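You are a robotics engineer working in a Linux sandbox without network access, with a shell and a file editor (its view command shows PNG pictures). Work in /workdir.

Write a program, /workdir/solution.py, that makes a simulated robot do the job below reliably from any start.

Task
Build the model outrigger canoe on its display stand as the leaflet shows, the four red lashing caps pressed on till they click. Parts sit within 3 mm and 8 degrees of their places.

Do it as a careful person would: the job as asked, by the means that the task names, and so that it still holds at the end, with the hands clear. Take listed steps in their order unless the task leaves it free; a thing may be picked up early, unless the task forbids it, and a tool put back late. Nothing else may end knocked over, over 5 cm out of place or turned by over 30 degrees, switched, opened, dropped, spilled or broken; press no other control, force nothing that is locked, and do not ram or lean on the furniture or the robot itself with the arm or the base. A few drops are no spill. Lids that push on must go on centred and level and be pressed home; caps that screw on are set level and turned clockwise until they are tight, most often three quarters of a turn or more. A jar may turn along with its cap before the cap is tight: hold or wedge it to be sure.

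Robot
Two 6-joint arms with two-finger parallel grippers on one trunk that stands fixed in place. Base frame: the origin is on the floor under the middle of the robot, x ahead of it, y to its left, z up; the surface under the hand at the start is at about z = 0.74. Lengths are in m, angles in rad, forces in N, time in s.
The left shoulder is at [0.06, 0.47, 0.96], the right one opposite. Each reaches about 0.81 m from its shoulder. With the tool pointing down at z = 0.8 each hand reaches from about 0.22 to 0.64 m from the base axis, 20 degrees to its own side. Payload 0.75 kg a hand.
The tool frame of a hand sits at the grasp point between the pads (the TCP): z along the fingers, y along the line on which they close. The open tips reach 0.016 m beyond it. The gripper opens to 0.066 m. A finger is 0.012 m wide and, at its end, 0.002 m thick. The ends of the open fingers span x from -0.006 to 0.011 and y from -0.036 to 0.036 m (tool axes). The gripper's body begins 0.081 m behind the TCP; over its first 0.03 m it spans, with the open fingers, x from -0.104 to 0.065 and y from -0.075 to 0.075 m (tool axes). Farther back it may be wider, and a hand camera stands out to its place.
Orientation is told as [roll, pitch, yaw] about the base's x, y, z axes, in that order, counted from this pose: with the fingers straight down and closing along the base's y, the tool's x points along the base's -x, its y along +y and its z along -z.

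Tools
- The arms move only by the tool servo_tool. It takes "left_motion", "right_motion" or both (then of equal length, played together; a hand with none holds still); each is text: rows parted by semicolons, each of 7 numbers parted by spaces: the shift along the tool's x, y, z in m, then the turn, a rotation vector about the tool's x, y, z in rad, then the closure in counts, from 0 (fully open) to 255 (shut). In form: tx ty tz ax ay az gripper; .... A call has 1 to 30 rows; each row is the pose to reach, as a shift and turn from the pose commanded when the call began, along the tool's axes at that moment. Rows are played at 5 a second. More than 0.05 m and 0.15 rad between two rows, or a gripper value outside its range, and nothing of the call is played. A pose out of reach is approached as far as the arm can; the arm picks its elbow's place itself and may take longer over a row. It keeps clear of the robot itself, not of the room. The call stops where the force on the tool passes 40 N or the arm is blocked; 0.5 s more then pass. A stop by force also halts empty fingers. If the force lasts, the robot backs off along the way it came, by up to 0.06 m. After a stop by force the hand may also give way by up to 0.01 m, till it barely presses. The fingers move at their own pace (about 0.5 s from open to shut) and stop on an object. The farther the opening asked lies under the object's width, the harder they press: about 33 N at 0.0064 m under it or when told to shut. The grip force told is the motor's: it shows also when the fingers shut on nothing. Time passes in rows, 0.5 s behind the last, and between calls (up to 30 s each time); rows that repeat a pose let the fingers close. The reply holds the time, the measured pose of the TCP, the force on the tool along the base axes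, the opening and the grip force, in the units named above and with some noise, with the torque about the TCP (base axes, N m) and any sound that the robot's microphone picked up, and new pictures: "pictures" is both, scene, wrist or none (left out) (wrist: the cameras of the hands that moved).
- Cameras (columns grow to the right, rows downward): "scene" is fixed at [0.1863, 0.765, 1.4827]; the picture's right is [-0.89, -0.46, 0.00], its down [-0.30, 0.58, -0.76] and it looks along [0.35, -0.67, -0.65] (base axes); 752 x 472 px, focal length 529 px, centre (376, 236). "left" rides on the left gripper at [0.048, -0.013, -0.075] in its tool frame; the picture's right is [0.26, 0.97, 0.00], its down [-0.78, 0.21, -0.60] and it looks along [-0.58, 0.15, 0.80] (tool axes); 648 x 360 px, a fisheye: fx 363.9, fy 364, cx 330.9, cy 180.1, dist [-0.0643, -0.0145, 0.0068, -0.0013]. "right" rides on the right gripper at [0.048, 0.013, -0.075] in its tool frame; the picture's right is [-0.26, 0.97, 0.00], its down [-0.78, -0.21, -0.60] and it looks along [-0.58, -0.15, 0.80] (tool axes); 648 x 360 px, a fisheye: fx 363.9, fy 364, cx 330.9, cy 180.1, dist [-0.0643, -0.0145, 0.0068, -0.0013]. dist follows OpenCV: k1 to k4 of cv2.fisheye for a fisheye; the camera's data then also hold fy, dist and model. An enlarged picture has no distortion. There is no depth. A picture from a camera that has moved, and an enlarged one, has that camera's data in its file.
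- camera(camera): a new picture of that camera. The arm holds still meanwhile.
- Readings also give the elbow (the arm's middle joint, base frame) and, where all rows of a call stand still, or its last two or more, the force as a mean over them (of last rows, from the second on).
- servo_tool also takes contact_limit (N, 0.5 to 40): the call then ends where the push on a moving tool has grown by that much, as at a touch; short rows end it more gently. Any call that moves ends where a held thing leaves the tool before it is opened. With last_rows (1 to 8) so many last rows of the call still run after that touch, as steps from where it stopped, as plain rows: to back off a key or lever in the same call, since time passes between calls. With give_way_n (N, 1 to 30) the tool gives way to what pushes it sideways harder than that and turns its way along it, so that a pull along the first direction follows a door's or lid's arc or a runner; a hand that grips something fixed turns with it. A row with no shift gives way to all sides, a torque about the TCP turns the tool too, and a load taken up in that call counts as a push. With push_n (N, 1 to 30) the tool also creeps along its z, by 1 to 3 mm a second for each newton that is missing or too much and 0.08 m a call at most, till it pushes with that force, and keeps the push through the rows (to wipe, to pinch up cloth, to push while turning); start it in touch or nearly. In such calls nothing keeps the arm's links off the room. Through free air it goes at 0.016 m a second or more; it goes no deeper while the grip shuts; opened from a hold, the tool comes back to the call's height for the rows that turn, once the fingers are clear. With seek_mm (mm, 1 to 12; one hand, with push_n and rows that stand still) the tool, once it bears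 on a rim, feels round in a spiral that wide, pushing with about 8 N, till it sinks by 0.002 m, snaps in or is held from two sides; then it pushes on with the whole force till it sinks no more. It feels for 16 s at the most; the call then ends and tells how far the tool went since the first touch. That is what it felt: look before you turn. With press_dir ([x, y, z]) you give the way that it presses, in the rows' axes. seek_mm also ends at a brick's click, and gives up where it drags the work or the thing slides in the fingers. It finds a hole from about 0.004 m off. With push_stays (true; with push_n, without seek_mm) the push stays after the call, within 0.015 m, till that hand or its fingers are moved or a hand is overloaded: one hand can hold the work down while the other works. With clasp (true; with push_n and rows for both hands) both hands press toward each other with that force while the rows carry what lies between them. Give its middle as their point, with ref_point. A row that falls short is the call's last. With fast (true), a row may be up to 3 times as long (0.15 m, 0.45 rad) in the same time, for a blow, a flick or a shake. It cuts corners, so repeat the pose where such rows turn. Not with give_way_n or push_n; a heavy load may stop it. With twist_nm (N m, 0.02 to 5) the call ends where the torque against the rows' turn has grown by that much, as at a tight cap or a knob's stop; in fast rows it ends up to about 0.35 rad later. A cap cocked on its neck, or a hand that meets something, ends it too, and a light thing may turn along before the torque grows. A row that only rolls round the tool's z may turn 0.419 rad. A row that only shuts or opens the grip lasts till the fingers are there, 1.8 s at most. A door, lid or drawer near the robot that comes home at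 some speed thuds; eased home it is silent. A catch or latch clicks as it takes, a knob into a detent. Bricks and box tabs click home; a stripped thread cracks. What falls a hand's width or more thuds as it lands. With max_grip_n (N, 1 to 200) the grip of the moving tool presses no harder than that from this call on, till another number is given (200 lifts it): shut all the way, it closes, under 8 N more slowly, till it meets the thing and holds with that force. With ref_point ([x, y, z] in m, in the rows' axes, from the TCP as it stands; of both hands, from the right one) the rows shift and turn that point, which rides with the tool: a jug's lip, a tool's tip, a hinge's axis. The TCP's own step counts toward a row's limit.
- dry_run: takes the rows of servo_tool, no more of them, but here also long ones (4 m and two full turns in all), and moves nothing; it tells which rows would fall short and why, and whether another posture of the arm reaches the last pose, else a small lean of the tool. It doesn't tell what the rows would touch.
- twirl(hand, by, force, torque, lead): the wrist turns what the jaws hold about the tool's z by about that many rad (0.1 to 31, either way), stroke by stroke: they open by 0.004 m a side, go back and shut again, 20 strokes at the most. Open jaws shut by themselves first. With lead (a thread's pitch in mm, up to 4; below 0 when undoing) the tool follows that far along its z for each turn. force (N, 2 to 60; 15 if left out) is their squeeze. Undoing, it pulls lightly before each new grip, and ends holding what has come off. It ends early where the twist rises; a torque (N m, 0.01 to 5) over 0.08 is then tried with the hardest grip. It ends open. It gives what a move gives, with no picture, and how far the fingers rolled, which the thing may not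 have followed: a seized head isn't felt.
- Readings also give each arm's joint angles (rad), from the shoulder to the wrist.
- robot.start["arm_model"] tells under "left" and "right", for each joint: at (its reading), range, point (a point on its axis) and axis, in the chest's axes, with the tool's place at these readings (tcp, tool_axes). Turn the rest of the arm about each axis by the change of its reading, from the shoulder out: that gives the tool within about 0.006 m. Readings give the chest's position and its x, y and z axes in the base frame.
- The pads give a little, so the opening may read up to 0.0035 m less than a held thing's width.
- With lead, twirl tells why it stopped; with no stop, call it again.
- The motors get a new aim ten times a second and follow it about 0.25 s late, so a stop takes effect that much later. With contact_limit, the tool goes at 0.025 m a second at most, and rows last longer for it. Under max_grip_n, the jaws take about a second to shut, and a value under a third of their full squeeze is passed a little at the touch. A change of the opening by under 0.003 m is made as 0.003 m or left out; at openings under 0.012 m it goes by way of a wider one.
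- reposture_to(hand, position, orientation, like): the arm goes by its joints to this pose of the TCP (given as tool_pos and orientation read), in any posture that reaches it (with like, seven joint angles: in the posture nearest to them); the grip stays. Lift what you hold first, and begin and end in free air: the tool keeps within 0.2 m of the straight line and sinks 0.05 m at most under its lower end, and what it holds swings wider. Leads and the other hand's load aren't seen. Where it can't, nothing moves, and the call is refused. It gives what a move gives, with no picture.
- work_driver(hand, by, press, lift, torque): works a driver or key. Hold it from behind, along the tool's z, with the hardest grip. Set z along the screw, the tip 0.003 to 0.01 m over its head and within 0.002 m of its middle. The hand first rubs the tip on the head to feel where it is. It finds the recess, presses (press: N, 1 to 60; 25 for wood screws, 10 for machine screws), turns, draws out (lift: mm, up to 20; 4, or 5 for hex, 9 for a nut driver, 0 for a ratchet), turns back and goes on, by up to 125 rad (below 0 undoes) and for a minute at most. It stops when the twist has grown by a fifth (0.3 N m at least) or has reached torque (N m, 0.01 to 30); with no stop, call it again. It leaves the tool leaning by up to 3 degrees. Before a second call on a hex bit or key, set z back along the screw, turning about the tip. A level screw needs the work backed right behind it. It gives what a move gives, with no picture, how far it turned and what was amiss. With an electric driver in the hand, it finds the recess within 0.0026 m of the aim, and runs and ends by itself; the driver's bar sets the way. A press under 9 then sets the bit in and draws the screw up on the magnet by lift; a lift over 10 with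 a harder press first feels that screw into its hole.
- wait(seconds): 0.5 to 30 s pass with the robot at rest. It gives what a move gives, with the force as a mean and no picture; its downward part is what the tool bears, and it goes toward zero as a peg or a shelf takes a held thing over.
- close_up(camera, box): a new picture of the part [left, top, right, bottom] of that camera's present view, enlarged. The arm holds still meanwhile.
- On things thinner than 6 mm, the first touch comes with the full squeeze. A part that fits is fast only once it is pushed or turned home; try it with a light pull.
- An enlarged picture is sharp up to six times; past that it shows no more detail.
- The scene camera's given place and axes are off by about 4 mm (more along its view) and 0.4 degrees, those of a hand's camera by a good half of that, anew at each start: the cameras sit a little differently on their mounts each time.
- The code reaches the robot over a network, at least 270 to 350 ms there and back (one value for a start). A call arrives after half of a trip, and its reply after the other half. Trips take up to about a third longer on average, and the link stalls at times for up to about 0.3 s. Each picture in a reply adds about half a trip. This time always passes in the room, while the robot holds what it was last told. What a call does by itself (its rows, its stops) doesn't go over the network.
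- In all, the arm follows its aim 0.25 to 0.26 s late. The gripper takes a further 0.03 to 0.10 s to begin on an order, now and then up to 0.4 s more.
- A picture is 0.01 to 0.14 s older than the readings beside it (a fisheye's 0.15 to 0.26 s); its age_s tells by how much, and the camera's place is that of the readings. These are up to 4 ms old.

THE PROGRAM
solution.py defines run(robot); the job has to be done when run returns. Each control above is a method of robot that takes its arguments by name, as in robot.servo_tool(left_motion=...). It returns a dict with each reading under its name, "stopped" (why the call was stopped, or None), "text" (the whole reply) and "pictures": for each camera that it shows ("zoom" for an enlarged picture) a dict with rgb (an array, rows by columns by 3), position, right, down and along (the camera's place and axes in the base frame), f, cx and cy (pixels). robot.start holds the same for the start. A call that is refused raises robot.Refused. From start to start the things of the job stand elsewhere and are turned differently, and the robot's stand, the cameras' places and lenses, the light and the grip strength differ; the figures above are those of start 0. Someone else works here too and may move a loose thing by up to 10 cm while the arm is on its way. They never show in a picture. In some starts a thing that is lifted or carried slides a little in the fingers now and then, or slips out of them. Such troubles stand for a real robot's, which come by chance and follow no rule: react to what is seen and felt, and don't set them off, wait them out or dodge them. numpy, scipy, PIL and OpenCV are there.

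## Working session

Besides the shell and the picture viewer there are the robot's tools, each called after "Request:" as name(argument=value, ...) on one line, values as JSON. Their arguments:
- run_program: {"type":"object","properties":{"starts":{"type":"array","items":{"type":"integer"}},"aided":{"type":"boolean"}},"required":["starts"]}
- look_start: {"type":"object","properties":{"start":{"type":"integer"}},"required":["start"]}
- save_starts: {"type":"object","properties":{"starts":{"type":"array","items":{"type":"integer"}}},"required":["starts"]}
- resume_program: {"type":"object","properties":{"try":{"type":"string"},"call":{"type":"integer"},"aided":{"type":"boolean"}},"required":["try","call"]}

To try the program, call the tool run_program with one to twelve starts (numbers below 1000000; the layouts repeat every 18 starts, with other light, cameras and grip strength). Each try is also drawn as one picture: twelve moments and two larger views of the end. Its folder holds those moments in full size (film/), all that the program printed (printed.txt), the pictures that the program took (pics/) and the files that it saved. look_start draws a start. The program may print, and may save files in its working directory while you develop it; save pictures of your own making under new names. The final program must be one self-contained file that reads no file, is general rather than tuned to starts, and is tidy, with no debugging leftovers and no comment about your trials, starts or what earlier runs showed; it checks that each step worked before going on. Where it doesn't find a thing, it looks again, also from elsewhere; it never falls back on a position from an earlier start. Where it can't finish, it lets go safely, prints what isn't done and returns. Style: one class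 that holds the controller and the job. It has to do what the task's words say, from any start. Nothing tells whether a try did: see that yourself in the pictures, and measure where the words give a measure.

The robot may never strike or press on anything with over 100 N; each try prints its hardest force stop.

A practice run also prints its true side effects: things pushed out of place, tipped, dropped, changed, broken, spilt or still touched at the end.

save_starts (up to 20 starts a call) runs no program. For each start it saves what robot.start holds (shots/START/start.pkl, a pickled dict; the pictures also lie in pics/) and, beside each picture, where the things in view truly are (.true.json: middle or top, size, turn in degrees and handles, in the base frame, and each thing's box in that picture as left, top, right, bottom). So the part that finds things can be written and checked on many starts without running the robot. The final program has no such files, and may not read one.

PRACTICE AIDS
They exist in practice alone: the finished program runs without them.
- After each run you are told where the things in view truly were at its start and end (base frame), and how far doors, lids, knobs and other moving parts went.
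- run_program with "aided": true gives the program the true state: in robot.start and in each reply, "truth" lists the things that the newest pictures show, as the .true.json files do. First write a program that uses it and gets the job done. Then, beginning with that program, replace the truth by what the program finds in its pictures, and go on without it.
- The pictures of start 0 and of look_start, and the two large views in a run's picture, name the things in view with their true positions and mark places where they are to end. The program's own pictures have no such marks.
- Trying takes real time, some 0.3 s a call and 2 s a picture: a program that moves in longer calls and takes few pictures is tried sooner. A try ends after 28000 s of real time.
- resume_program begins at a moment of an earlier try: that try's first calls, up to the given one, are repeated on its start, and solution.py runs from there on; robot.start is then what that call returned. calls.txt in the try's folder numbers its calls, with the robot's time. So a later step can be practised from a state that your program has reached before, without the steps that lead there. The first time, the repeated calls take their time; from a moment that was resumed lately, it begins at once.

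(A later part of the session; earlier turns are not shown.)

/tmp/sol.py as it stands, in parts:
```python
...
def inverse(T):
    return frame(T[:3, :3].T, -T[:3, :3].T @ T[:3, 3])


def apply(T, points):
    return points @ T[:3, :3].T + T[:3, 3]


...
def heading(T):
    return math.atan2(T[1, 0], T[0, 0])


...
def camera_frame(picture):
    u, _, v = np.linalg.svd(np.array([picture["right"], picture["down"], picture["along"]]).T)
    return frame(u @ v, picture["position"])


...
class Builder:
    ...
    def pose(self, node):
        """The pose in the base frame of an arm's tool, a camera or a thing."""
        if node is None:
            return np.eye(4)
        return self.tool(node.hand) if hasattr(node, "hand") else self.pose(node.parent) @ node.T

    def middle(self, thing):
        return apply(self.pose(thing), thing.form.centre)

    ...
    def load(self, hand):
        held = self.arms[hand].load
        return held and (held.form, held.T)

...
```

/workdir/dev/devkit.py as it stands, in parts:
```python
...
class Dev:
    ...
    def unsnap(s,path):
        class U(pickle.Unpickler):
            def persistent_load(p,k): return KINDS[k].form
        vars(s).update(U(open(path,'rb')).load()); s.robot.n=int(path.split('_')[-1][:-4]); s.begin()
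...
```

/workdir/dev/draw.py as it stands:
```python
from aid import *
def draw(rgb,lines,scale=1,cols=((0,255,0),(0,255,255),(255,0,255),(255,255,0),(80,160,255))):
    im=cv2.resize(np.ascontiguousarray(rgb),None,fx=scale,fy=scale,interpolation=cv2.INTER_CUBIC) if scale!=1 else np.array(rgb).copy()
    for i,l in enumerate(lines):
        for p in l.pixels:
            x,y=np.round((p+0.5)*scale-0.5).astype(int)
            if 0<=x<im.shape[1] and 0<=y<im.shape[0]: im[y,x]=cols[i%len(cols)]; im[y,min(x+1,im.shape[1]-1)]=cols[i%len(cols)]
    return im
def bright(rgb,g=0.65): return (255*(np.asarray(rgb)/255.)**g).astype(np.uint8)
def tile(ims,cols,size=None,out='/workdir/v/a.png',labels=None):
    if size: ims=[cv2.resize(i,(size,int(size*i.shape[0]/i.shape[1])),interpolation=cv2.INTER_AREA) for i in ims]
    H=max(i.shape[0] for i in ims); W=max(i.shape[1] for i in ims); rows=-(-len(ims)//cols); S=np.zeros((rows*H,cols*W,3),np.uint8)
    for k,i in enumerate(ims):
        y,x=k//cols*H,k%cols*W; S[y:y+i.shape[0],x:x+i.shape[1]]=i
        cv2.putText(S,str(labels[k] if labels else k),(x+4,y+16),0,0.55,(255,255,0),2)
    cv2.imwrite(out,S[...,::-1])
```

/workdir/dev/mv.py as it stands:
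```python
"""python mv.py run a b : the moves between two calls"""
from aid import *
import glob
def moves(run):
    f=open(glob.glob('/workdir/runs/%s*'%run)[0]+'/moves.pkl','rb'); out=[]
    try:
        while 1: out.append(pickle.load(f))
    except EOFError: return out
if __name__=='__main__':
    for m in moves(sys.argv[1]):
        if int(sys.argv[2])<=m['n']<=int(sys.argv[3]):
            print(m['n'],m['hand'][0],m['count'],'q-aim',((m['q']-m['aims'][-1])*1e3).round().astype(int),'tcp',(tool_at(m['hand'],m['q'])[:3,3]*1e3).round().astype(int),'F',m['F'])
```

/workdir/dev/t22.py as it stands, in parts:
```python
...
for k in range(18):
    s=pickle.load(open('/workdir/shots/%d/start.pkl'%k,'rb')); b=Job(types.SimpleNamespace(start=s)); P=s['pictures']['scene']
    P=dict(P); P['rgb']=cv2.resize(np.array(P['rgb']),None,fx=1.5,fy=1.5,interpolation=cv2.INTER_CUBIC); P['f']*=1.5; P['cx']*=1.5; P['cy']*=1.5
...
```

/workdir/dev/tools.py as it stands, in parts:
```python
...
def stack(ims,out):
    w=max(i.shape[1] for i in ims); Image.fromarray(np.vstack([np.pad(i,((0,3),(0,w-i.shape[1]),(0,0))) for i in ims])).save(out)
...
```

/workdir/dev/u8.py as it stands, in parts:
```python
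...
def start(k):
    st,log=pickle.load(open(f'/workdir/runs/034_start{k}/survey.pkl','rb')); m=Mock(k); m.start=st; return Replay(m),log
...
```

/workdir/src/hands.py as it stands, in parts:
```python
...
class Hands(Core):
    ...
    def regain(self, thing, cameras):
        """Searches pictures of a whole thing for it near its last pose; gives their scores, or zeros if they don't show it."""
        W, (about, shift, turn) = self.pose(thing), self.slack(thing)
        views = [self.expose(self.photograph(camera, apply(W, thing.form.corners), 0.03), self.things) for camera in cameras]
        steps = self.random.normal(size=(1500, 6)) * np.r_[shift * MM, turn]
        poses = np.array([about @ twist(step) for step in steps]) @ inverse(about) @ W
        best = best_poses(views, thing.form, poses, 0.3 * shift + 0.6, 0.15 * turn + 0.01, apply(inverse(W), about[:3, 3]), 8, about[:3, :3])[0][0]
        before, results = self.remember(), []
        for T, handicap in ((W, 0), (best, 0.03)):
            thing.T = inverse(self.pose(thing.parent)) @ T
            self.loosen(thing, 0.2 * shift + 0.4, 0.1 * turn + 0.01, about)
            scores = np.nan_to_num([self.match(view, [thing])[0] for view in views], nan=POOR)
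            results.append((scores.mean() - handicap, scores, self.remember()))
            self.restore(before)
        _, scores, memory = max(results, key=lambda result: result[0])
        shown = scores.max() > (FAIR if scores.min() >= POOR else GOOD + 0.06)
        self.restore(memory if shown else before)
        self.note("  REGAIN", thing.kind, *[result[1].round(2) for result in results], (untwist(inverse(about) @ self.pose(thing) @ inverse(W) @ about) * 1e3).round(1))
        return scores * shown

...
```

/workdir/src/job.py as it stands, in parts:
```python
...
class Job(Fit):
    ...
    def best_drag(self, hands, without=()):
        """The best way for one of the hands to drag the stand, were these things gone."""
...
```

View /workdir/runs/039_start41/film.png

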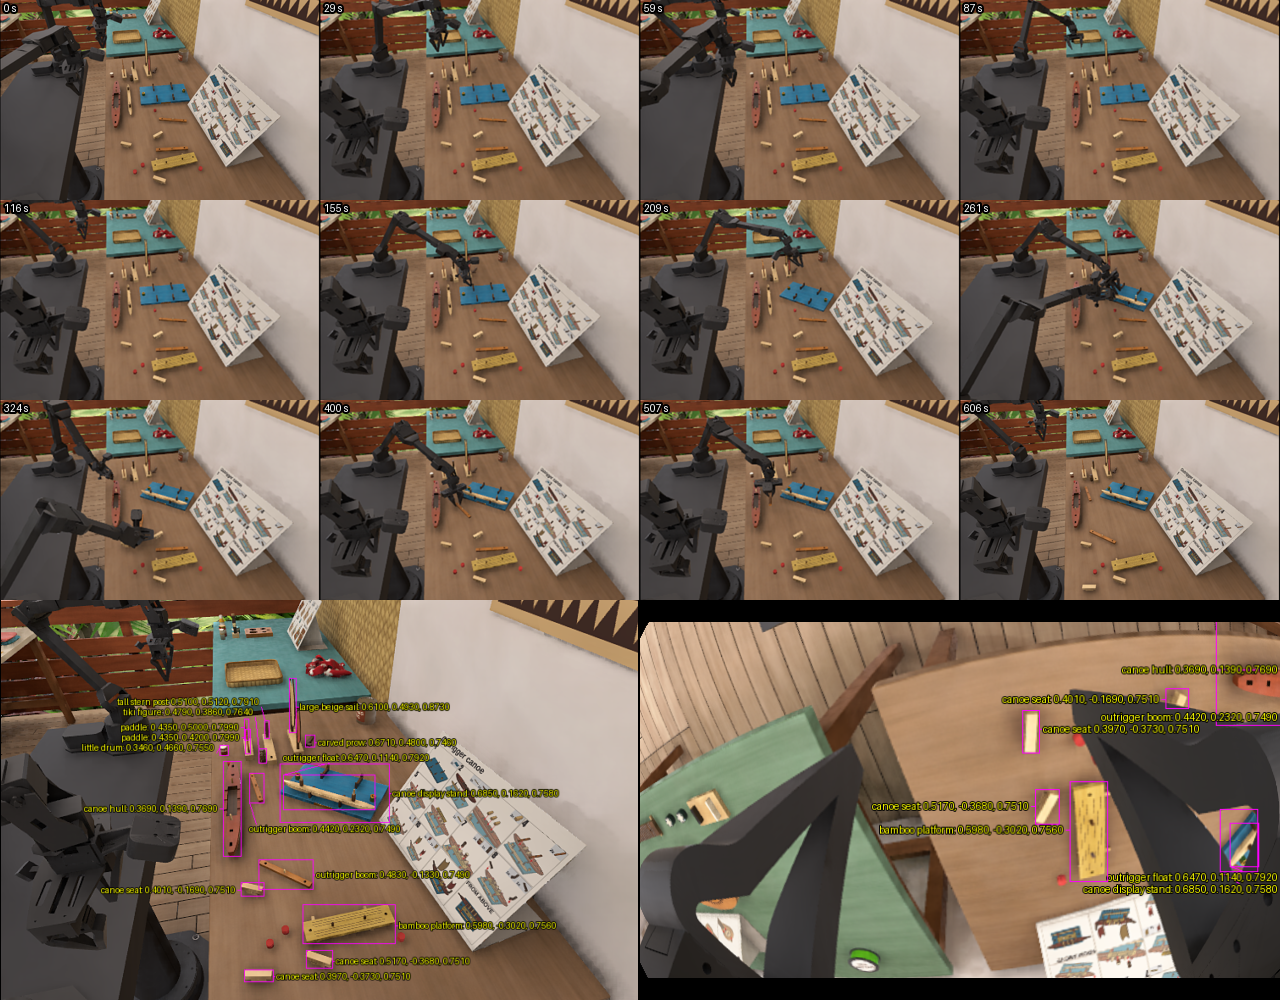

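```bash
cd /workdir/dev; export OMP_NUM_THREADS=1; python mv.py 039_start41 90 106; python devkit.py 039_start41 "[84,95,97,99,106,107,108,112]" 4 400; python - <<'EOF'
from devkit import *
from job import *
import glob
class E(Dev,Job): pass
b=E.__new__(E); b.robot=Record(n=0); os.chdir('/tmp'); b.unsnap(glob.glob('/workdir/runs/039_start41/snap_step0_*')[0])
print(b.table,b.front)
r=b.best_drag(HANDS); print(r.cost,r.hand,r.grasp.point,r.grasp.T[:3,2]); 
for W in r.path[[0,4,8]]: print((W[:2,3]*1e3).round(),np.degrees(heading(W)))
b.the('stand').T=r.path[-1]
r=b.best_drag(HANDS); print(r.cost,r.hand,r.grasp.point,r.grasp.T[:3,2]); 
for W in r.path[[0,4,8]]: print((W[:2,3]*1e3).round(),np.degrees(heading(W)))
for t in b.things: print(t.kind,(b.middle(t)*1e3).round(),round(np.degrees(heading(b.pose(t)))),end='; ')
EOF
```

```text
90 l 2 q-aim [-3 49 12 -2 -1  5] tcp [607 238 779] F [7.9, -3.3, -2.1]
91 l 25 q-aim [-5  5 21 -9 -4 19] tcp [647 215 776] F [-21.9, 9.4, 3.7]
92 l 2 q-aim [-3  9 13  5  1 -3] tcp [647 212 777] F [-9.1, 3.9, 4.0]
93 l 7 q-aim [ 5 52 -6 -4  7  6] tcp [631 221 819] F [20.8, -8.0, -6.2]
94 l 4 q-aim [ -2  63 -17  -2  12   8] tcp [588 192 935] F [1.6, -0.6, -7.0]
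96 l 8 q-aim [-2  7  0  7  7 -3] tcp [581 113 811] F [2.5, -1.3, 4.4]
98 l 5 q-aim [ 6  4 17 -8  5 13] tcp [593 109 794] F [-13.3, 8.8, 5.2]
100 l 6 q-aim [ 3  4 16  2  5 -4] tcp [605 107 777] F [-13.9, 10.5, 5.5]
101 l 1 q-aim [-1 28 15  1  0 -1] tcp [607 105 779] F [4.5, -3.4, -1.7]
102 l 2 q-aim [ 0 27 15  2  0  0] tcp [607 105 779] F [9.9, -7.3, -0.6]
104 l 48 q-aim [15  5 11 -6 -2  4] tcp [606 167 778] F [-17.7, 4.3, 4.9]
105 l 2 q-aim [-1  8 10 -6 -1 -1] tcp [610 176 777] F [-12.6, 5.3, 5.0]
106 l 6 q-aim [ 5 49  1 -1 -9  1] tcp [601 200 813] F [16.9, -7.0, -7.1]
(np.float64(0.3339505497645707), 0.68, np.float64(-0.39326561336629756), np.float64(0.555838403748234)) 0.3939505497645707
9.771753907673272 left [-0.06   0.055  0.024] [ 0.407  0.    -0.914]
[664. 172.] -5.061101189411581
[664. 147.] -19.92540848126455
[664. 122.] -34.78971577311753
8.817485068041528 left [-0.05  -0.061  0.024] [ 0.407  0.    -0.914]
[664. 122.] -34.78971577311753
[664. 132.] -54.11331525252639
[664. 142.] -73.43691473193526
stand [665. 122. 758.] -35; hull [367. 134. 770.] 87; float [445. 165. 769.] -92; post_rack [510. 446. 749.] 90; sail_rack [611. 470. 749.] 90; paddle_rack [434. 456. 750.] 90; large_sail [610. 486. 874.] -90; small_sail [609. 369. 844.] -90; stern [510. 507. 790.] -91; paddle [434. 497. 799.] 90; paddle [435. 417. 800.] 90; platform [ 596. -309.  751.] -179; boom [658. -61. 749.] 72; boom [ 604. -240.  749.] -99; rail [0. 0. 2.] 0; prow [671. 474. 746.] -141; drum [346. 462. 755.] 1; tiki [479. 382. 763.] -88; seat [ 399. -174.  751.] 63; seat [ 556. -153.  751.] -67; seat [ 513. -374.  750.] 58; cap [577.  33. 748.] 7; cap [ 422. -316.  748.] 3; cap [ 458. -293.  748.] 1; cap [ 691. -363.  747.] 4; 
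```

View /workdir/v/a.png

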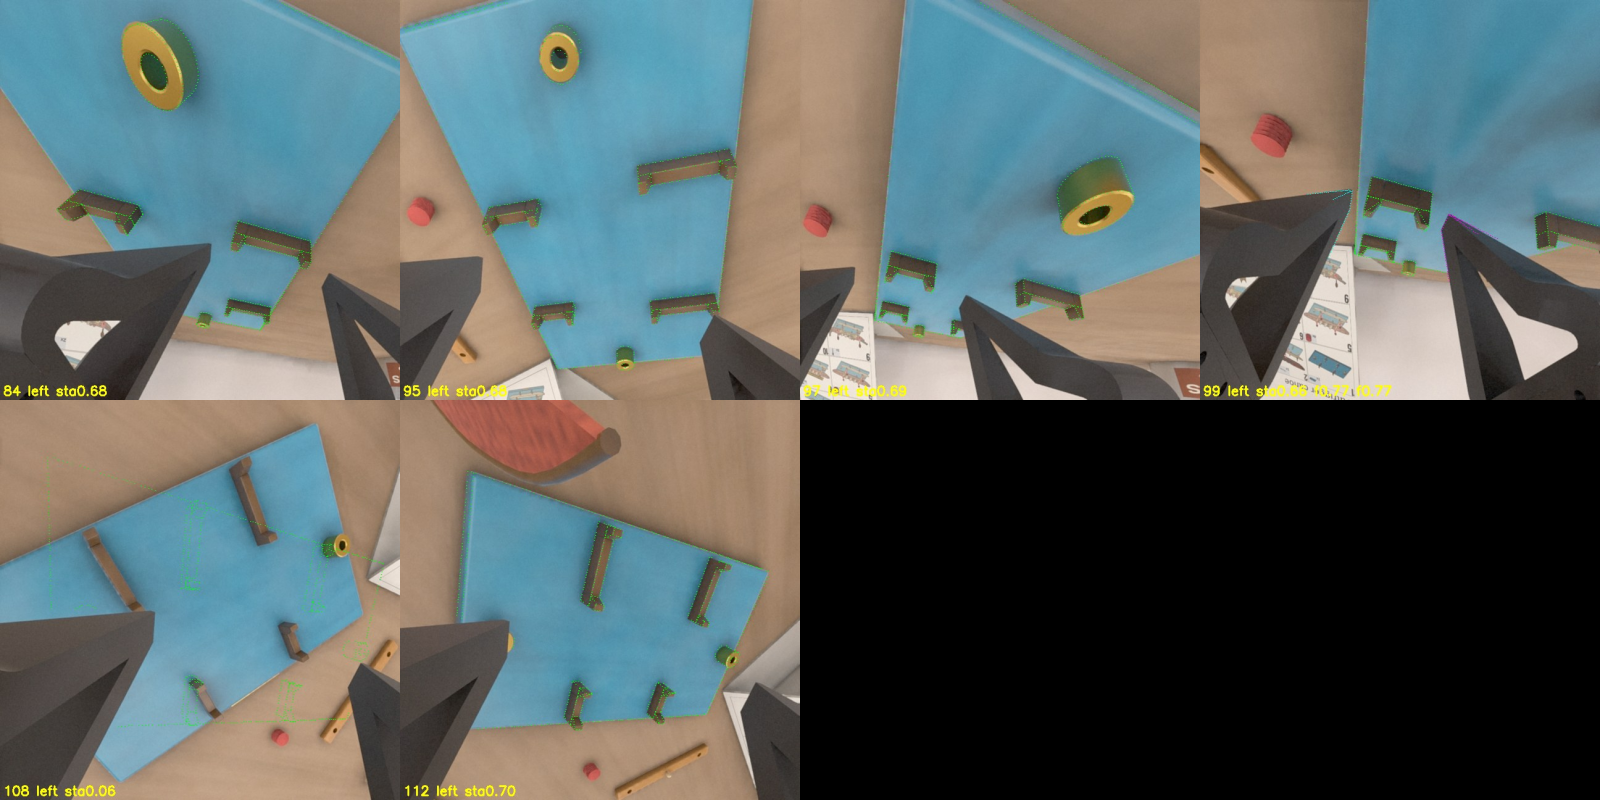

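```bash
cd /workdir/dev; cat /tmp/t20_15.txt; ls ../shots | tr '\n' ' '; python - <<'EOF'
from draw import *
import pickle
ims=[]
for k in range(18):
    s=pickle.load(open('/workdir/shots/%d/start.pkl'%k,'rb')); p=s['pictures']['scene']; im=np.ascontiguousarray(np.array(p['rgb'],np.uint8)); T=inverse(camera_frame(p))
    P=np.array([[0.3,-0.55,0.74],[0.755,-0.55,0.74],[0.755,0.55,0.74],[0.3,0.55,0.74]]); L=apply(T,P); uv=(L[:,:2]/L[:,2:]*p['f']+[p['cx'],p['cy']]).astype(np.int32)
    cv2.polylines(im,[uv],True,(0,255,0),1,cv2.LINE_AA); cv2.putText(im,str(k),(10,40),0,1.3,(255,255,0),3); ims.append(cv2.resize(im,(500,314),interpolation=cv2.INTER_AREA))
ims+=[0*ims[0]]*2
cv2.imwrite('/workdir/v/a.png',np.vstack([np.hstack(ims[i:i+4]) for i in range(0,20,4)])[...,::-1])
EOF
```

```text
Traceback (most recent call last):
  File "/workdir/dev/t20.py", line 3, in <module>
    from mock import *
  File "/workdir/dev/mock.py", line 1, in <module>
    from aid import *
  File "/workdir/dev/aid.py", line 2, in <module>
    from core import *
  File "/workdir/src/core.py", line 1, in <module>
    from kit import *
  File "/workdir/src/kit.py", line 1, in <module>
    from body import *
  File "/workdir/src/body.py", line 1, in <module>
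    from sight import *
  File "/workdir/src/sight.py", line 1, in <module>
    from shapes import *
  File "/workdir/src/shapes.py", line 1, in <module>
    from forms import *
  File "/workdir/src/forms.py", line 1, in <module>
    from geo import *
  File "/workdir/src/geo.py", line 6, in <module>
    import cv2
ModuleNotFoundError: No module named 'cv2'
0 1 10 11 12 13 14 15 16 17 2 3 4 5 6 7 8 9 
```

View /workdir/v/a.png

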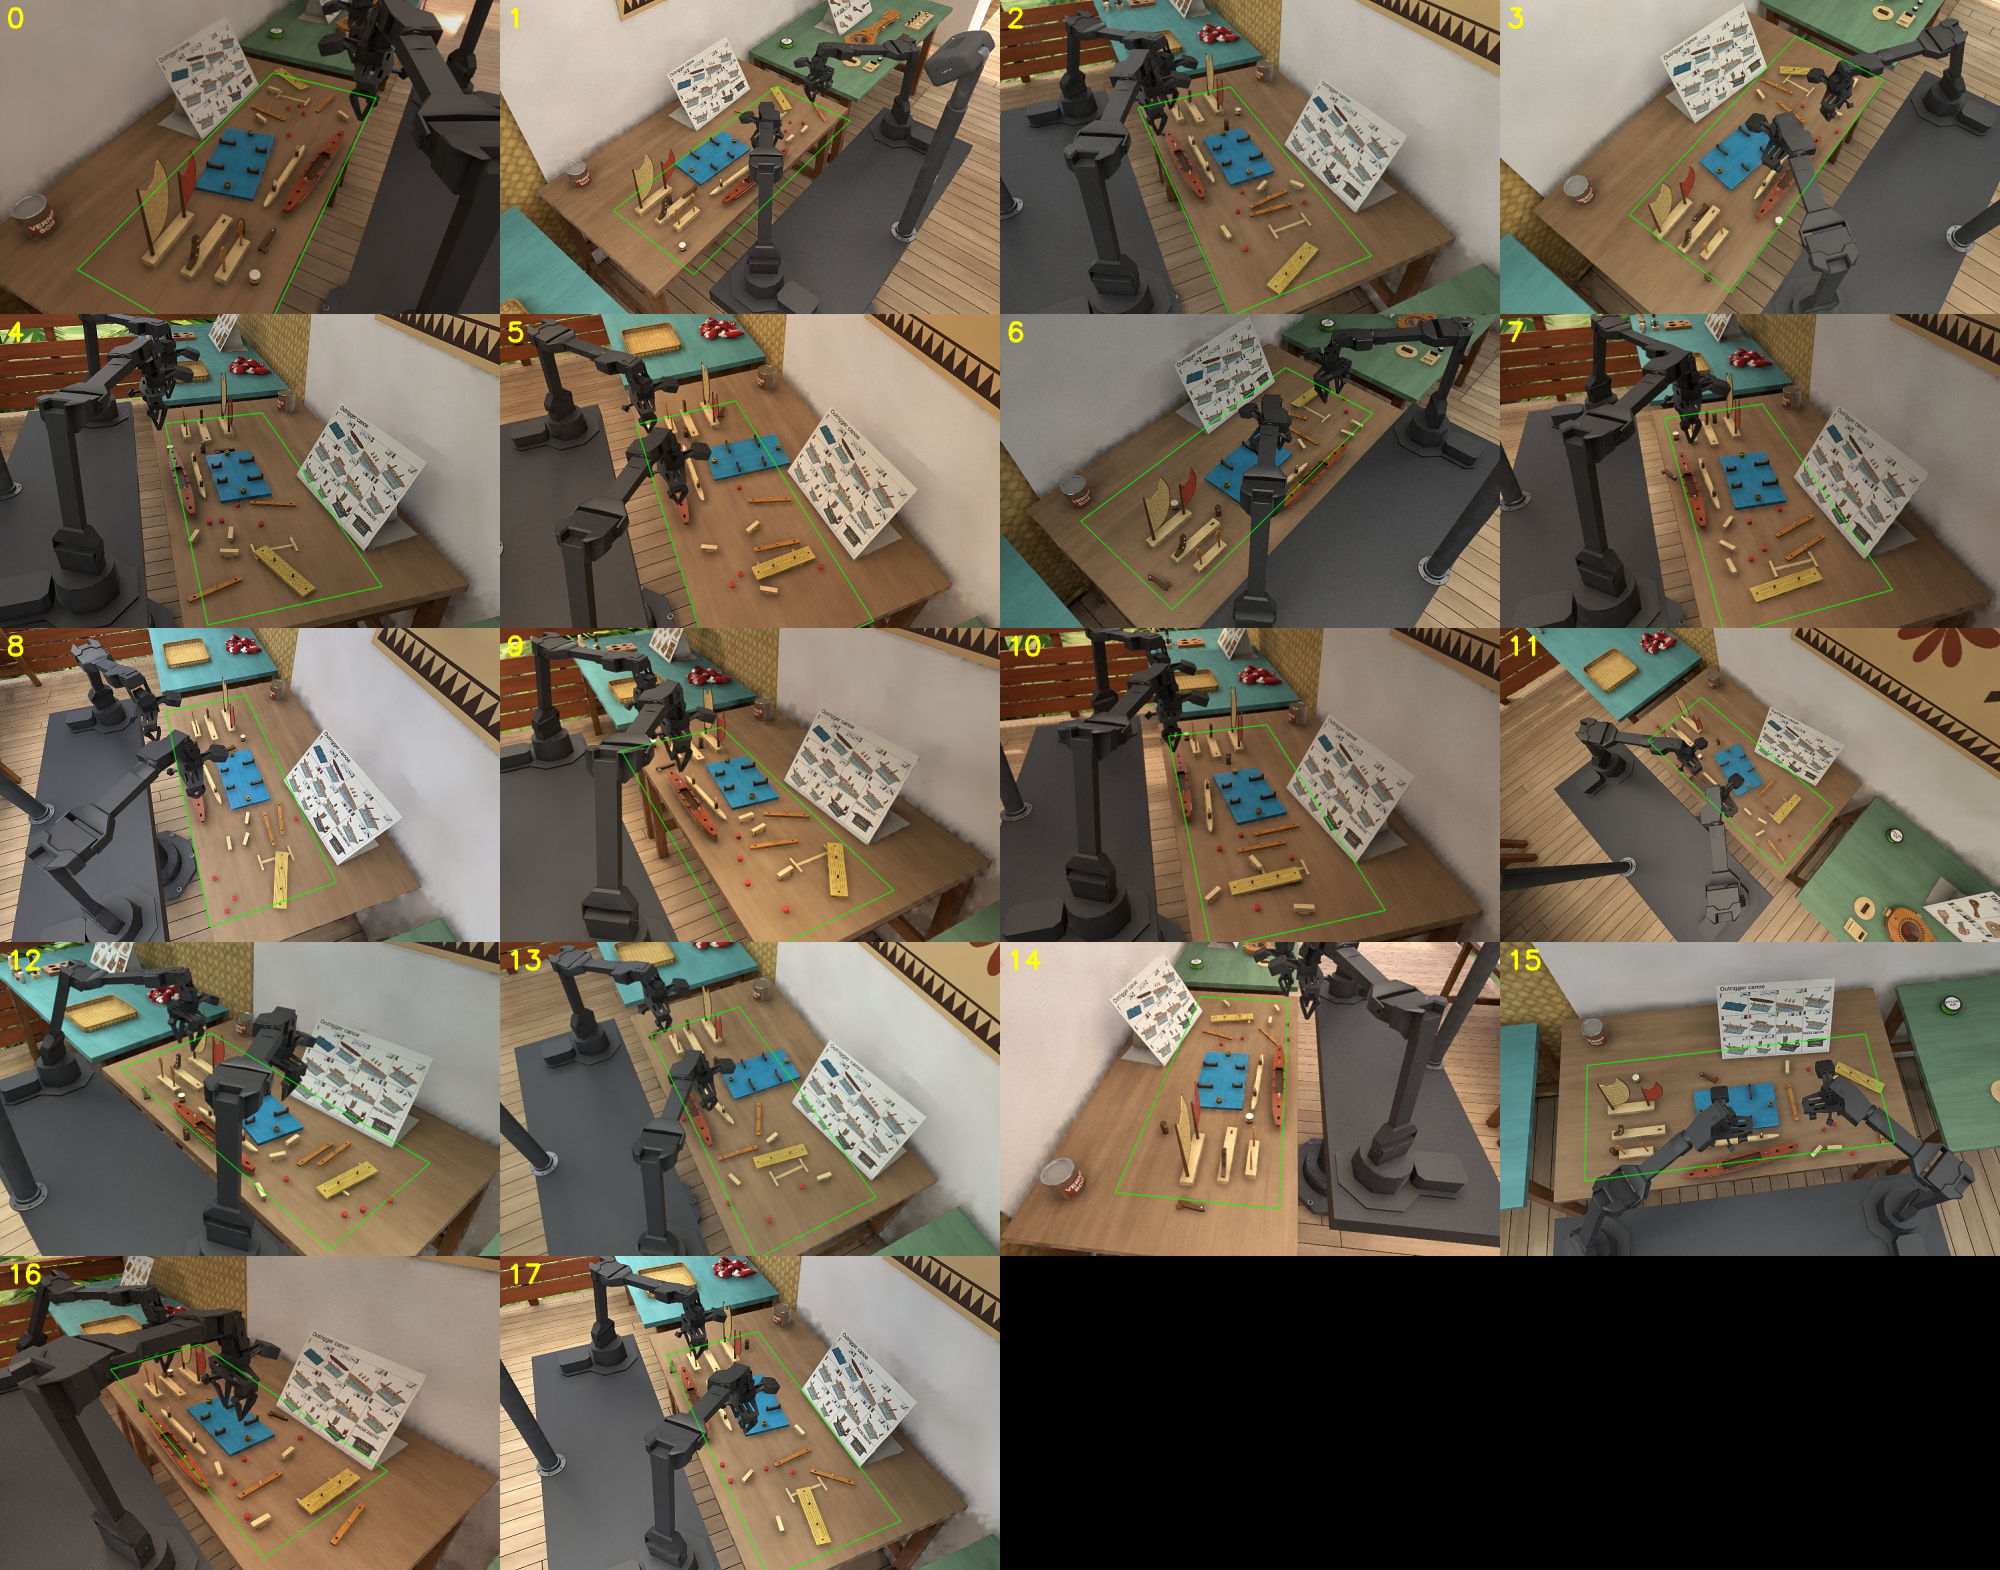

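```bash
cd /workdir/runs; for d in 038* 039*; do echo -n "$d L$(( ${d##*start} % 18 )) "; grep -h " edge " $d/log.txt | head -1 | cut -d' ' -f4 | cut -c1-6; done; cd ../dev; python - <<'EOF'
from draw import *
import pickle
for k in range(18):
    s=pickle.load(open('/workdir/shots/%d/start.pkl'%k,'rb')); p=s['pictures']['scene']; im=np.array(p['rgb'],np.float32); T=inverse(camera_frame(p))
    xs=np.arange(0.66,0.9,0.003); ys=np.arange(-0.3,-0.05,0.004); P=np.stack(np.broadcast_arrays(xs[:,None],ys,0.74),-1); L=P@T[:3,:3].T+T[:3,3]; uv=(L[...,:2]/L[...,2:]*p['f']+[p['cx'],p['cy']]).round().astype(int)
    c=im[uv[...,1].clip(0,471),uv[...,0].clip(0,751)]; r=np.median(np.log(c[...,2]+3)-np.log(c[...,0]+3),1); print(k,round(xs[np.argmax(r[2:]-r[:-2])+1],3),end='; ')
EOF
```

```text
038_start39 L3 0.3000
038_start42 L6 0.21
038_start43 L7 0.2520
038_start44 L8 0.3020
038_start45 L9 0.3420
038_start49 L13 0.2460
038_start50 L14 0.2500
038_start53 L17 0.2480
039_start21 L3 0.21
039_start24 L6 0.2500
039_start27 L9 0.3540
039_start33 L15 0.2660
039_start34 L16 0.2420
039_start35 L17 0.2660
039_start38 L2 0.3020
039_start41 L5 0.3060
0 0.765; 1 0.843; 2 0.795; 3 0.774; 4 0.744; 5 0.798; 6 0.726; 7 0.702; 8 0.756; 9 0.795; 10 0.72; 11 0.744; 12 0.699; 13 0.714; 14 0.753; 15 0.705; 16 0.714; 17 0.753; 
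```

```bash
cd /workdir; grep -v "try\|confirm" runs/039_start24/log.txt | sed -n '/----- 9 cap/,$p' | cut -c1-170 | head -64
```

```text
[437 790s] ----- 9 cap
[437 790s] plan 1.24 right [ 0.  0. 10.] [ 0.588  0.    -0.809] None
[439 797s]   sighted cap [0.736]
[441 799s]   sighted cap [0.732 0.728 0.844]
[443 803s] grip cap right 13.7 15.6
[449 821s]   insp [0.42 0.8 ] [0.68 0.77] rel [-0.4  1.2 20.4 -0.1 -0.   0.1]
[451 821s]   REGAIN cap [0.71 0.66] [0.59 0.34] [  1.    0.3   0.2  -7.5 -26.2   7.4]
[453 821s]   insp [0.48 0.81] [0.69 0.75] rel [-0.9  1.8 20.6  0.6  0.3  0.4]
[457 828s]   insp [0.47 0.81] [0.43 0.67] rel [ 0.7 -1.4 10.8 -0.6 -0.2 -0.1]
[459 828s]   REGAIN cap [0.77 0.64] [0.56 0.35] [ 3.5 -0.6 -1.7 -7.4  0.6 -2.6]
[461 828s]   insp [0.72 0.81] [0.61 0.26] rel [-1.8  2.6  9.1  0.1 -0.4  0. ]
[464 838s]   trimmed 2 [-0.3  0.4  0.   0.   0.2  0.2] 8.6
[465 839s]   down 5.2 [ 1.6  0.2  4.3 -0.2 -0.4 -0.3] 4.3
[466 840s]   down 1.2 [ 0.2  0.6  3.8  0.  -0.  -0.2] 3.8
[467 841s]   down -2.5 [-1.3  0.7  3.5  0.3  0.3 -0.1] 3.5
[468 844s]   wiggle 1 [-1.1  0.7  4.4  0.2  0.1  0.2] 4.4
[469 847s]   wiggle 1.8 [-1.6  1.   4.3  0.4  0.3  0.1] 4.3
[470 850s]   wiggle 2.6 [-0.7  0.9  4.3  0.3  0.2  0.1] 4.3
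[472 850s]   insp [0.74 0.82] [0.57 0.35] rel [-1.4  1.1  3.6  1.2  0.7 -1. ]
[473 853s]   down 0.1 [-1.5  0.5  3.3  1.   0.7 -1. ] 3.3
[474 856s]   wiggle 1 [-1.5  0.3  3.6  0.   0.2  0.3] 3.6
[475 859s]   wiggle 1.8 [-0.2  0.3  3.5  0.2  0.2 -0.1] 3.5
[476 862s]   wiggle 2.6 [-1.7  0.9  3.4  0.3  0.1  0. ] 3.4
[479 864s]   insp [0.77 0.8 ] [0.6  0.24] rel [-1.6 -0.1 24.2  0.3 -0.4 -1.1]
[483 868s]   insp [0.73 0.82] [0.31 0.26] rel [ 3.2 -0.8  5.4  0.1 -0.4 -0.4]
[485 868s]   REGAIN cap [0.78 0.64] [0.72 0.51] [ 0.9  0.5 -1.1 -3.8 10.7 -1.5]
[487 868s]   insp [0.78 0.83] [0.62 0.28] rel [ 3.  -0.8  2.6 -0.1 -1.  -0.8]
[491 879s]   trimmed 3 [-0.3  0.4  0.   0.6 -0.2  0.2] 9.4
[492 880s]   down 5.2 [ 2.4 -0.6 -0.4 -0.7 -1.1 -0.3] -0.4
[494 880s]   insp [0.76 0.31] [0.62 0.33] rel [ 3.2 -0.5  0.9 -0.4 -1.  -2. ]
[498 886s]   insp [0.24 0.81] [0.23 0.32] rel [ 3.1 -0.7  1.6 -0.4 -0.9 -1.9]
[500 886s]   REGAIN cap [0.26 0.31] [0.28 0.26] [ 0.  0.  0. -0. -0.  0.]
[504 897s]   insp [0.18 0.83] [0.27 0.84] rel [ 3.5 -1.1  1.6 -0.5 -1.1 -1.5]
[506 897s]   REGAIN cap [0.24 0.26] [0.22 0.22] [ 0.  0.  0. -0. -0.  0.]
[510 910s]   insp [0.2  0.81] [0.23 0.76] rel [ 3.5 -0.9  1.6 -0.6 -1.1 -1.5]
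[512 910s]   REGAIN cap [0.29 0.23] [0.44 0.19] [-0.  0.  0.  0.  0.  0.]
[517 928s]   insp [0.17 0.83] [0.33 0.82] rel [ 3.3 -0.8  1.6 -0.6 -1.1 -1.5]
[519 928s]   REGAIN cap [0.24 0.36] [0.5  0.22] [ 0.  0. -0.  0.  0.  0.]
[519 928s] SETBACK the cap has left its place
[519 928s] examine [504.  75. 748.] ['cap']
[524 943s] examine [429.  81. 748.] ['cap']
[527 950s] examine [458.  13. 748.] ['cap']
[531 957s] examine [361.  97. 748.] ['cap']
[540 984s]   REGAIN cap [0.55] [0.58] [ -0.   -0.3  -0.2  -0.1   0.7 -32.2]
[540 984s] recheck cap True True
[540 984s] SETBACK no way to take the cap
[540 984s] SETBACK no way to take the cap
[540 984s] SETBACK no way to take the cap
[540 984s] SETBACK no way to take the cap
[540 984s] SETBACK no way to take the cap
[540 984s] SETBACK no way to take the cap
[540 984s] SETBACK no way to take the cap
[540 984s] ----- 10 cap
[540 984s] plan 0.23 right [ 0.  0. 10.] [ 0.208  0.    -0.978] None
[542 1019s]   sighted cap [0.855]
[544 1021s]   sighted cap [0.831 0.753 0.84 ]
[546 1025s] grip cap right 13.7 15.6
[553 1045s]   insp [0.79 0.76] [0.58 0.62] rel [ 1.6 -0.6 24.4  0.1  0.2 -0.3]
[557 1049s]   insp [0.81 0.69] [0.64 0.65] rel [ 0.3 -0.9 11.5  0.   0.   0.2]
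[559 1053s]   trimmed 2 [ 0.6 -0.1  0.  -0.3  0.2  0.1] 2.6
[560 1054s]   down 5.2 [ 0.9 -1.   4.4 -0.1 -0.1 -0.2] 4.4
[561 1055s]   down 1.2 [ 0.8 -0.5  0.9 -0.3 -0.2  0.1] 0.9
[563 1055s]   insp [0.79 0.7 ] [0.75 0.67] rel [ 0.4  0.3  1.2  0.  -0.1  0.2]
[567 1060s]   insp [0.84 0.74] [0.7  0.68] rel [-0.2  0.9 -0.4 -1.2 -0.5  0.5]
```

```bash
cd /workdir/dev; export OMP_NUM_THREADS=1; python devkit.py 039_start24 "[441,448,449,450,451,456,457,458,459,460,461,471,472,482,483,493,494,497,498,540]" 5 380
```

```text
(no output)
```

View /workdir/v/a.png

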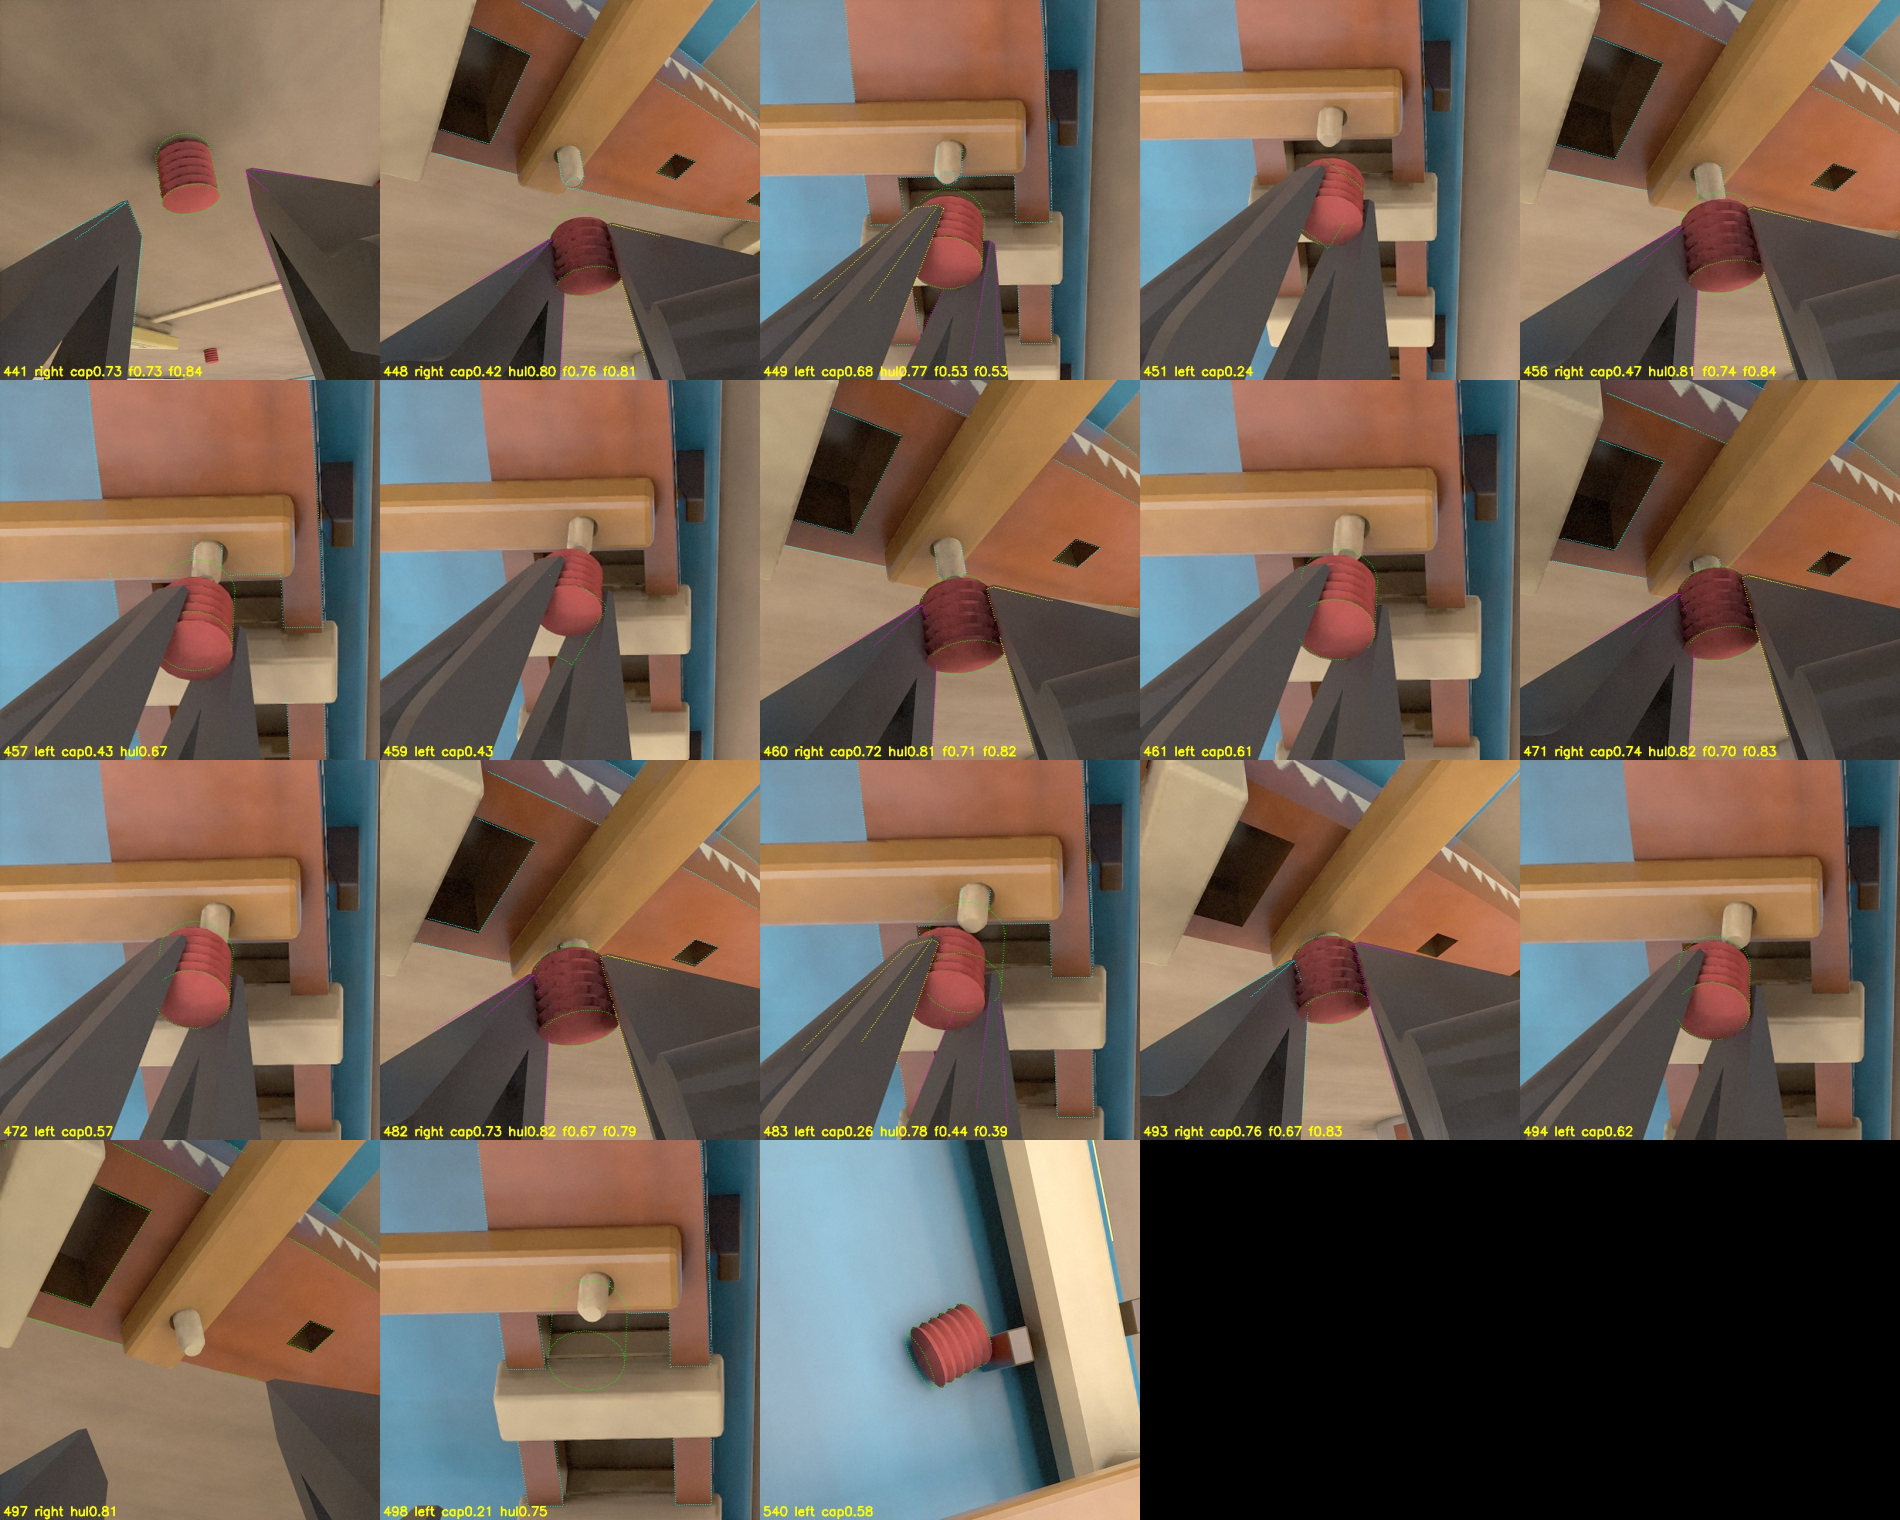

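```bash
cd /workdir; grep -n -A6 "def cap_shape" src/shapes.py; sed -n '/^def lathe/,/^def shape/p' src/forms.py; sed -n '/^def shape/,$p' src/forms.py; ls runs/039_start24/pics | sed -n 1,3p; python - <<'EOF'
import cv2,numpy as np
R='/workdir/runs/039_start24/o/'
ims=[cv2.resize(cv2.imread(R+f)[y:y+220,x:x+220],(600,600),interpolation=cv2.INTER_CUBIC) for f,x,y in (('0441.jpg',210,190),('0448.jpg',240,320),('0449.jpg',210,300),('0453.jpg',210,300),('0456.jpg',240,310),('0460.jpg',240,310))]
cv2.imwrite('/workdir/v/a.png',np.vstack([np.hstack(ims[:3]),np.hstack(ims[3:])]))
EOF
```

```text
48:def cap_shape():
49-    return shape(lathe(0, 0, [(6.8, 0), (7.7, 1.5), (7.7, 16)], "red"))
50-
51-
52-def platform_shape():
53-    length, half, edge, top, hole = 98.0, 23.0, 8.0, 8.8, 3.1
54-    return shape(box(-length, length, -half, half, 0, edge, "yellow"), *[peg(x, 2.7, top, 19, "dark") for x in (-36, 36)],
def lathe(x, y, profile, tone=None):
    return loft([circle(x, y, z, radius) for radius, z in profile], tone)


def peg(x, radius, foot, top, tone=None):
    return lathe(x, 0, [(radius, foot), (radius, top - 2.2), (radius - 1, top)], tone)


def slab(outline, half, tone=None, lumps=None):
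    return loft([[(x, y, z) for x, z in outline] for y in (-half, half)], tone, lumps)


def tube(path, radius, tone=None):
    """A round bar along points (x, z)."""
    path = np.array(path, float)
    ways, ring = unit(np.gradient(path, axis=0)), circle(0, 0, 0, radius, 12)
    return loft([[(x + a * dz, b, z - a * dx) for a, b, _ in ring] for (x, z), (dx, dz) in zip(path, ways)], tone)


def boat(stations, section, deck, tone):
    """A body with a flat deck, alike at both ends, from stations (x, half width, keel height)."""
    section = [*section, *[(-a, b) for a, b in section[::-1]]]
    return loft([[(end * x, w * a, keel + (deck - keel) * b) for a, b in section]
                 for end in (-1, 1) for x, w, keel in stations[::end]], tone)


def mark(points, normal=Z, closed=True):
    """A line on a surface, such as the rim of a hole."""
    P = np.array(points, float) * MM
    N = np.broadcast_to(normal, P.shape)
    edges = np.stack([P, np.roll(P, -1, 0), N, 0 * N], 1)
    return Record(edges=edges if closed else edges[:-1], lumps=[], tone=None)


def dots(centres, radius, half):
    """Round inlays on both faces of a slab."""
    return [mark(circle(x, z, side * half, radius, 12)[:, [0, 2, 1]], side * Y) for x, z in centres for side in (-1, 1)]


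def painted(points, profile):
    """A line around a turned body, from points given as the arc from its -y side and the height."""
    arc, z = np.array(points, float)[:, :2].T
    radii, heights = np.transpose(profile)
    way = np.c_[np.sin(arc / radii[0]), -np.cos(arc / radii[0]), 0 * z]
    return mark(way * np.interp(z, heights, radii)[:, None] + np.outer(z, Z), way)


def largest_faces(hull):
    a, b, c = hull.points[hull.simplices.T]
    _, first, face = np.unique(hull.equations[:, :3].round(2) + 0.0, axis=0, return_index=True, return_inverse=True)
    return hull.equations[first[np.argsort(-np.bincount(face.ravel(), norm(np.cross(b - a, c - a), axis=1)))[:FACES]]]


def shape(*pieces, cuts=()):
def shape(*pieces, cuts=()):
    """Joins pieces to a shape; edges within the boxes in cuts are left out."""
    edges = np.concatenate([piece.edges for piece in pieces])
    lumps = [lump for piece in pieces for lump in piece.lumps]
    tones = np.array([list(TONES).index(piece.tone or "table") for piece in pieces for _ in piece.lumps])
    planes, skin = np.tile([0, 0, 0, -1.0], (len(lumps), FACES, 1)), []
    for i, lump in enumerate(lumps):
        hull = ConvexHull(lump)
        faces = largest_faces(hull)
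        planes[i, :len(faces)] = faces
        for corners, plane in zip(lump[hull.simplices], hull.equations):
            n = int(norm(corners - np.roll(corners, 1, 0), axis=1).max() / (4 * MM)) + 1
            u, v = np.triu_indices(n + 1)
            points = np.c_[u, v - u, n - v] / n @ corners
            skin.append(np.c_[points, np.tile([*plane[:3], i], (len(points), 1))])
    skin = np.concatenate(skin)
    skin = skin[np.unique((skin[:, :3] / (4 * MM)).round(), axis=0, return_index=True)[1]]
    centres = np.array([(lump.min(0) + lump.max(0)) / 2 for lump in lumps])
    corners = np.concatenate(lumps)
    centre, hull = (corners.min(0) + corners.max(0)) / 2, ConvexHull(corners)
    bounds = np.r_[np.c_[np.eye(3), -corners.max(0)], np.c_[-np.eye(3), corners.min(0)]]
    tones = tones[skin[:, 6].astype(int)]
    return Record(edges=edges, sharp=(edges[:, 2] * edges[:, 3]).sum(1) < 0.85, cuts=np.reshape(cuts, (-1, 3, 2)) * MM,
                  planes=planes, centres=centres, radii=np.array([norm(p - c, axis=1).max() for p, c in zip(lumps, centres)]),
                  skin=skin[:, :3], normals=skin[:, 3:6], lumps=lumps, templates={},
                  tones=tones, tone=np.bincount(tones, (tones > 0) * (0.1 + (skin[:, 5] > 0.3))).argmax(),
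                  hull=np.r_[largest_faces(hull), bounds], corners=corners[hull.vertices],
                  centre=centre, radius=norm(corners - centre, axis=1).max(), levers=norm(np.ptp(corners, axis=0) * (1 - np.eye(3)), axis=1) / 2)
000_left.json
000_left.png
000_right.json
```

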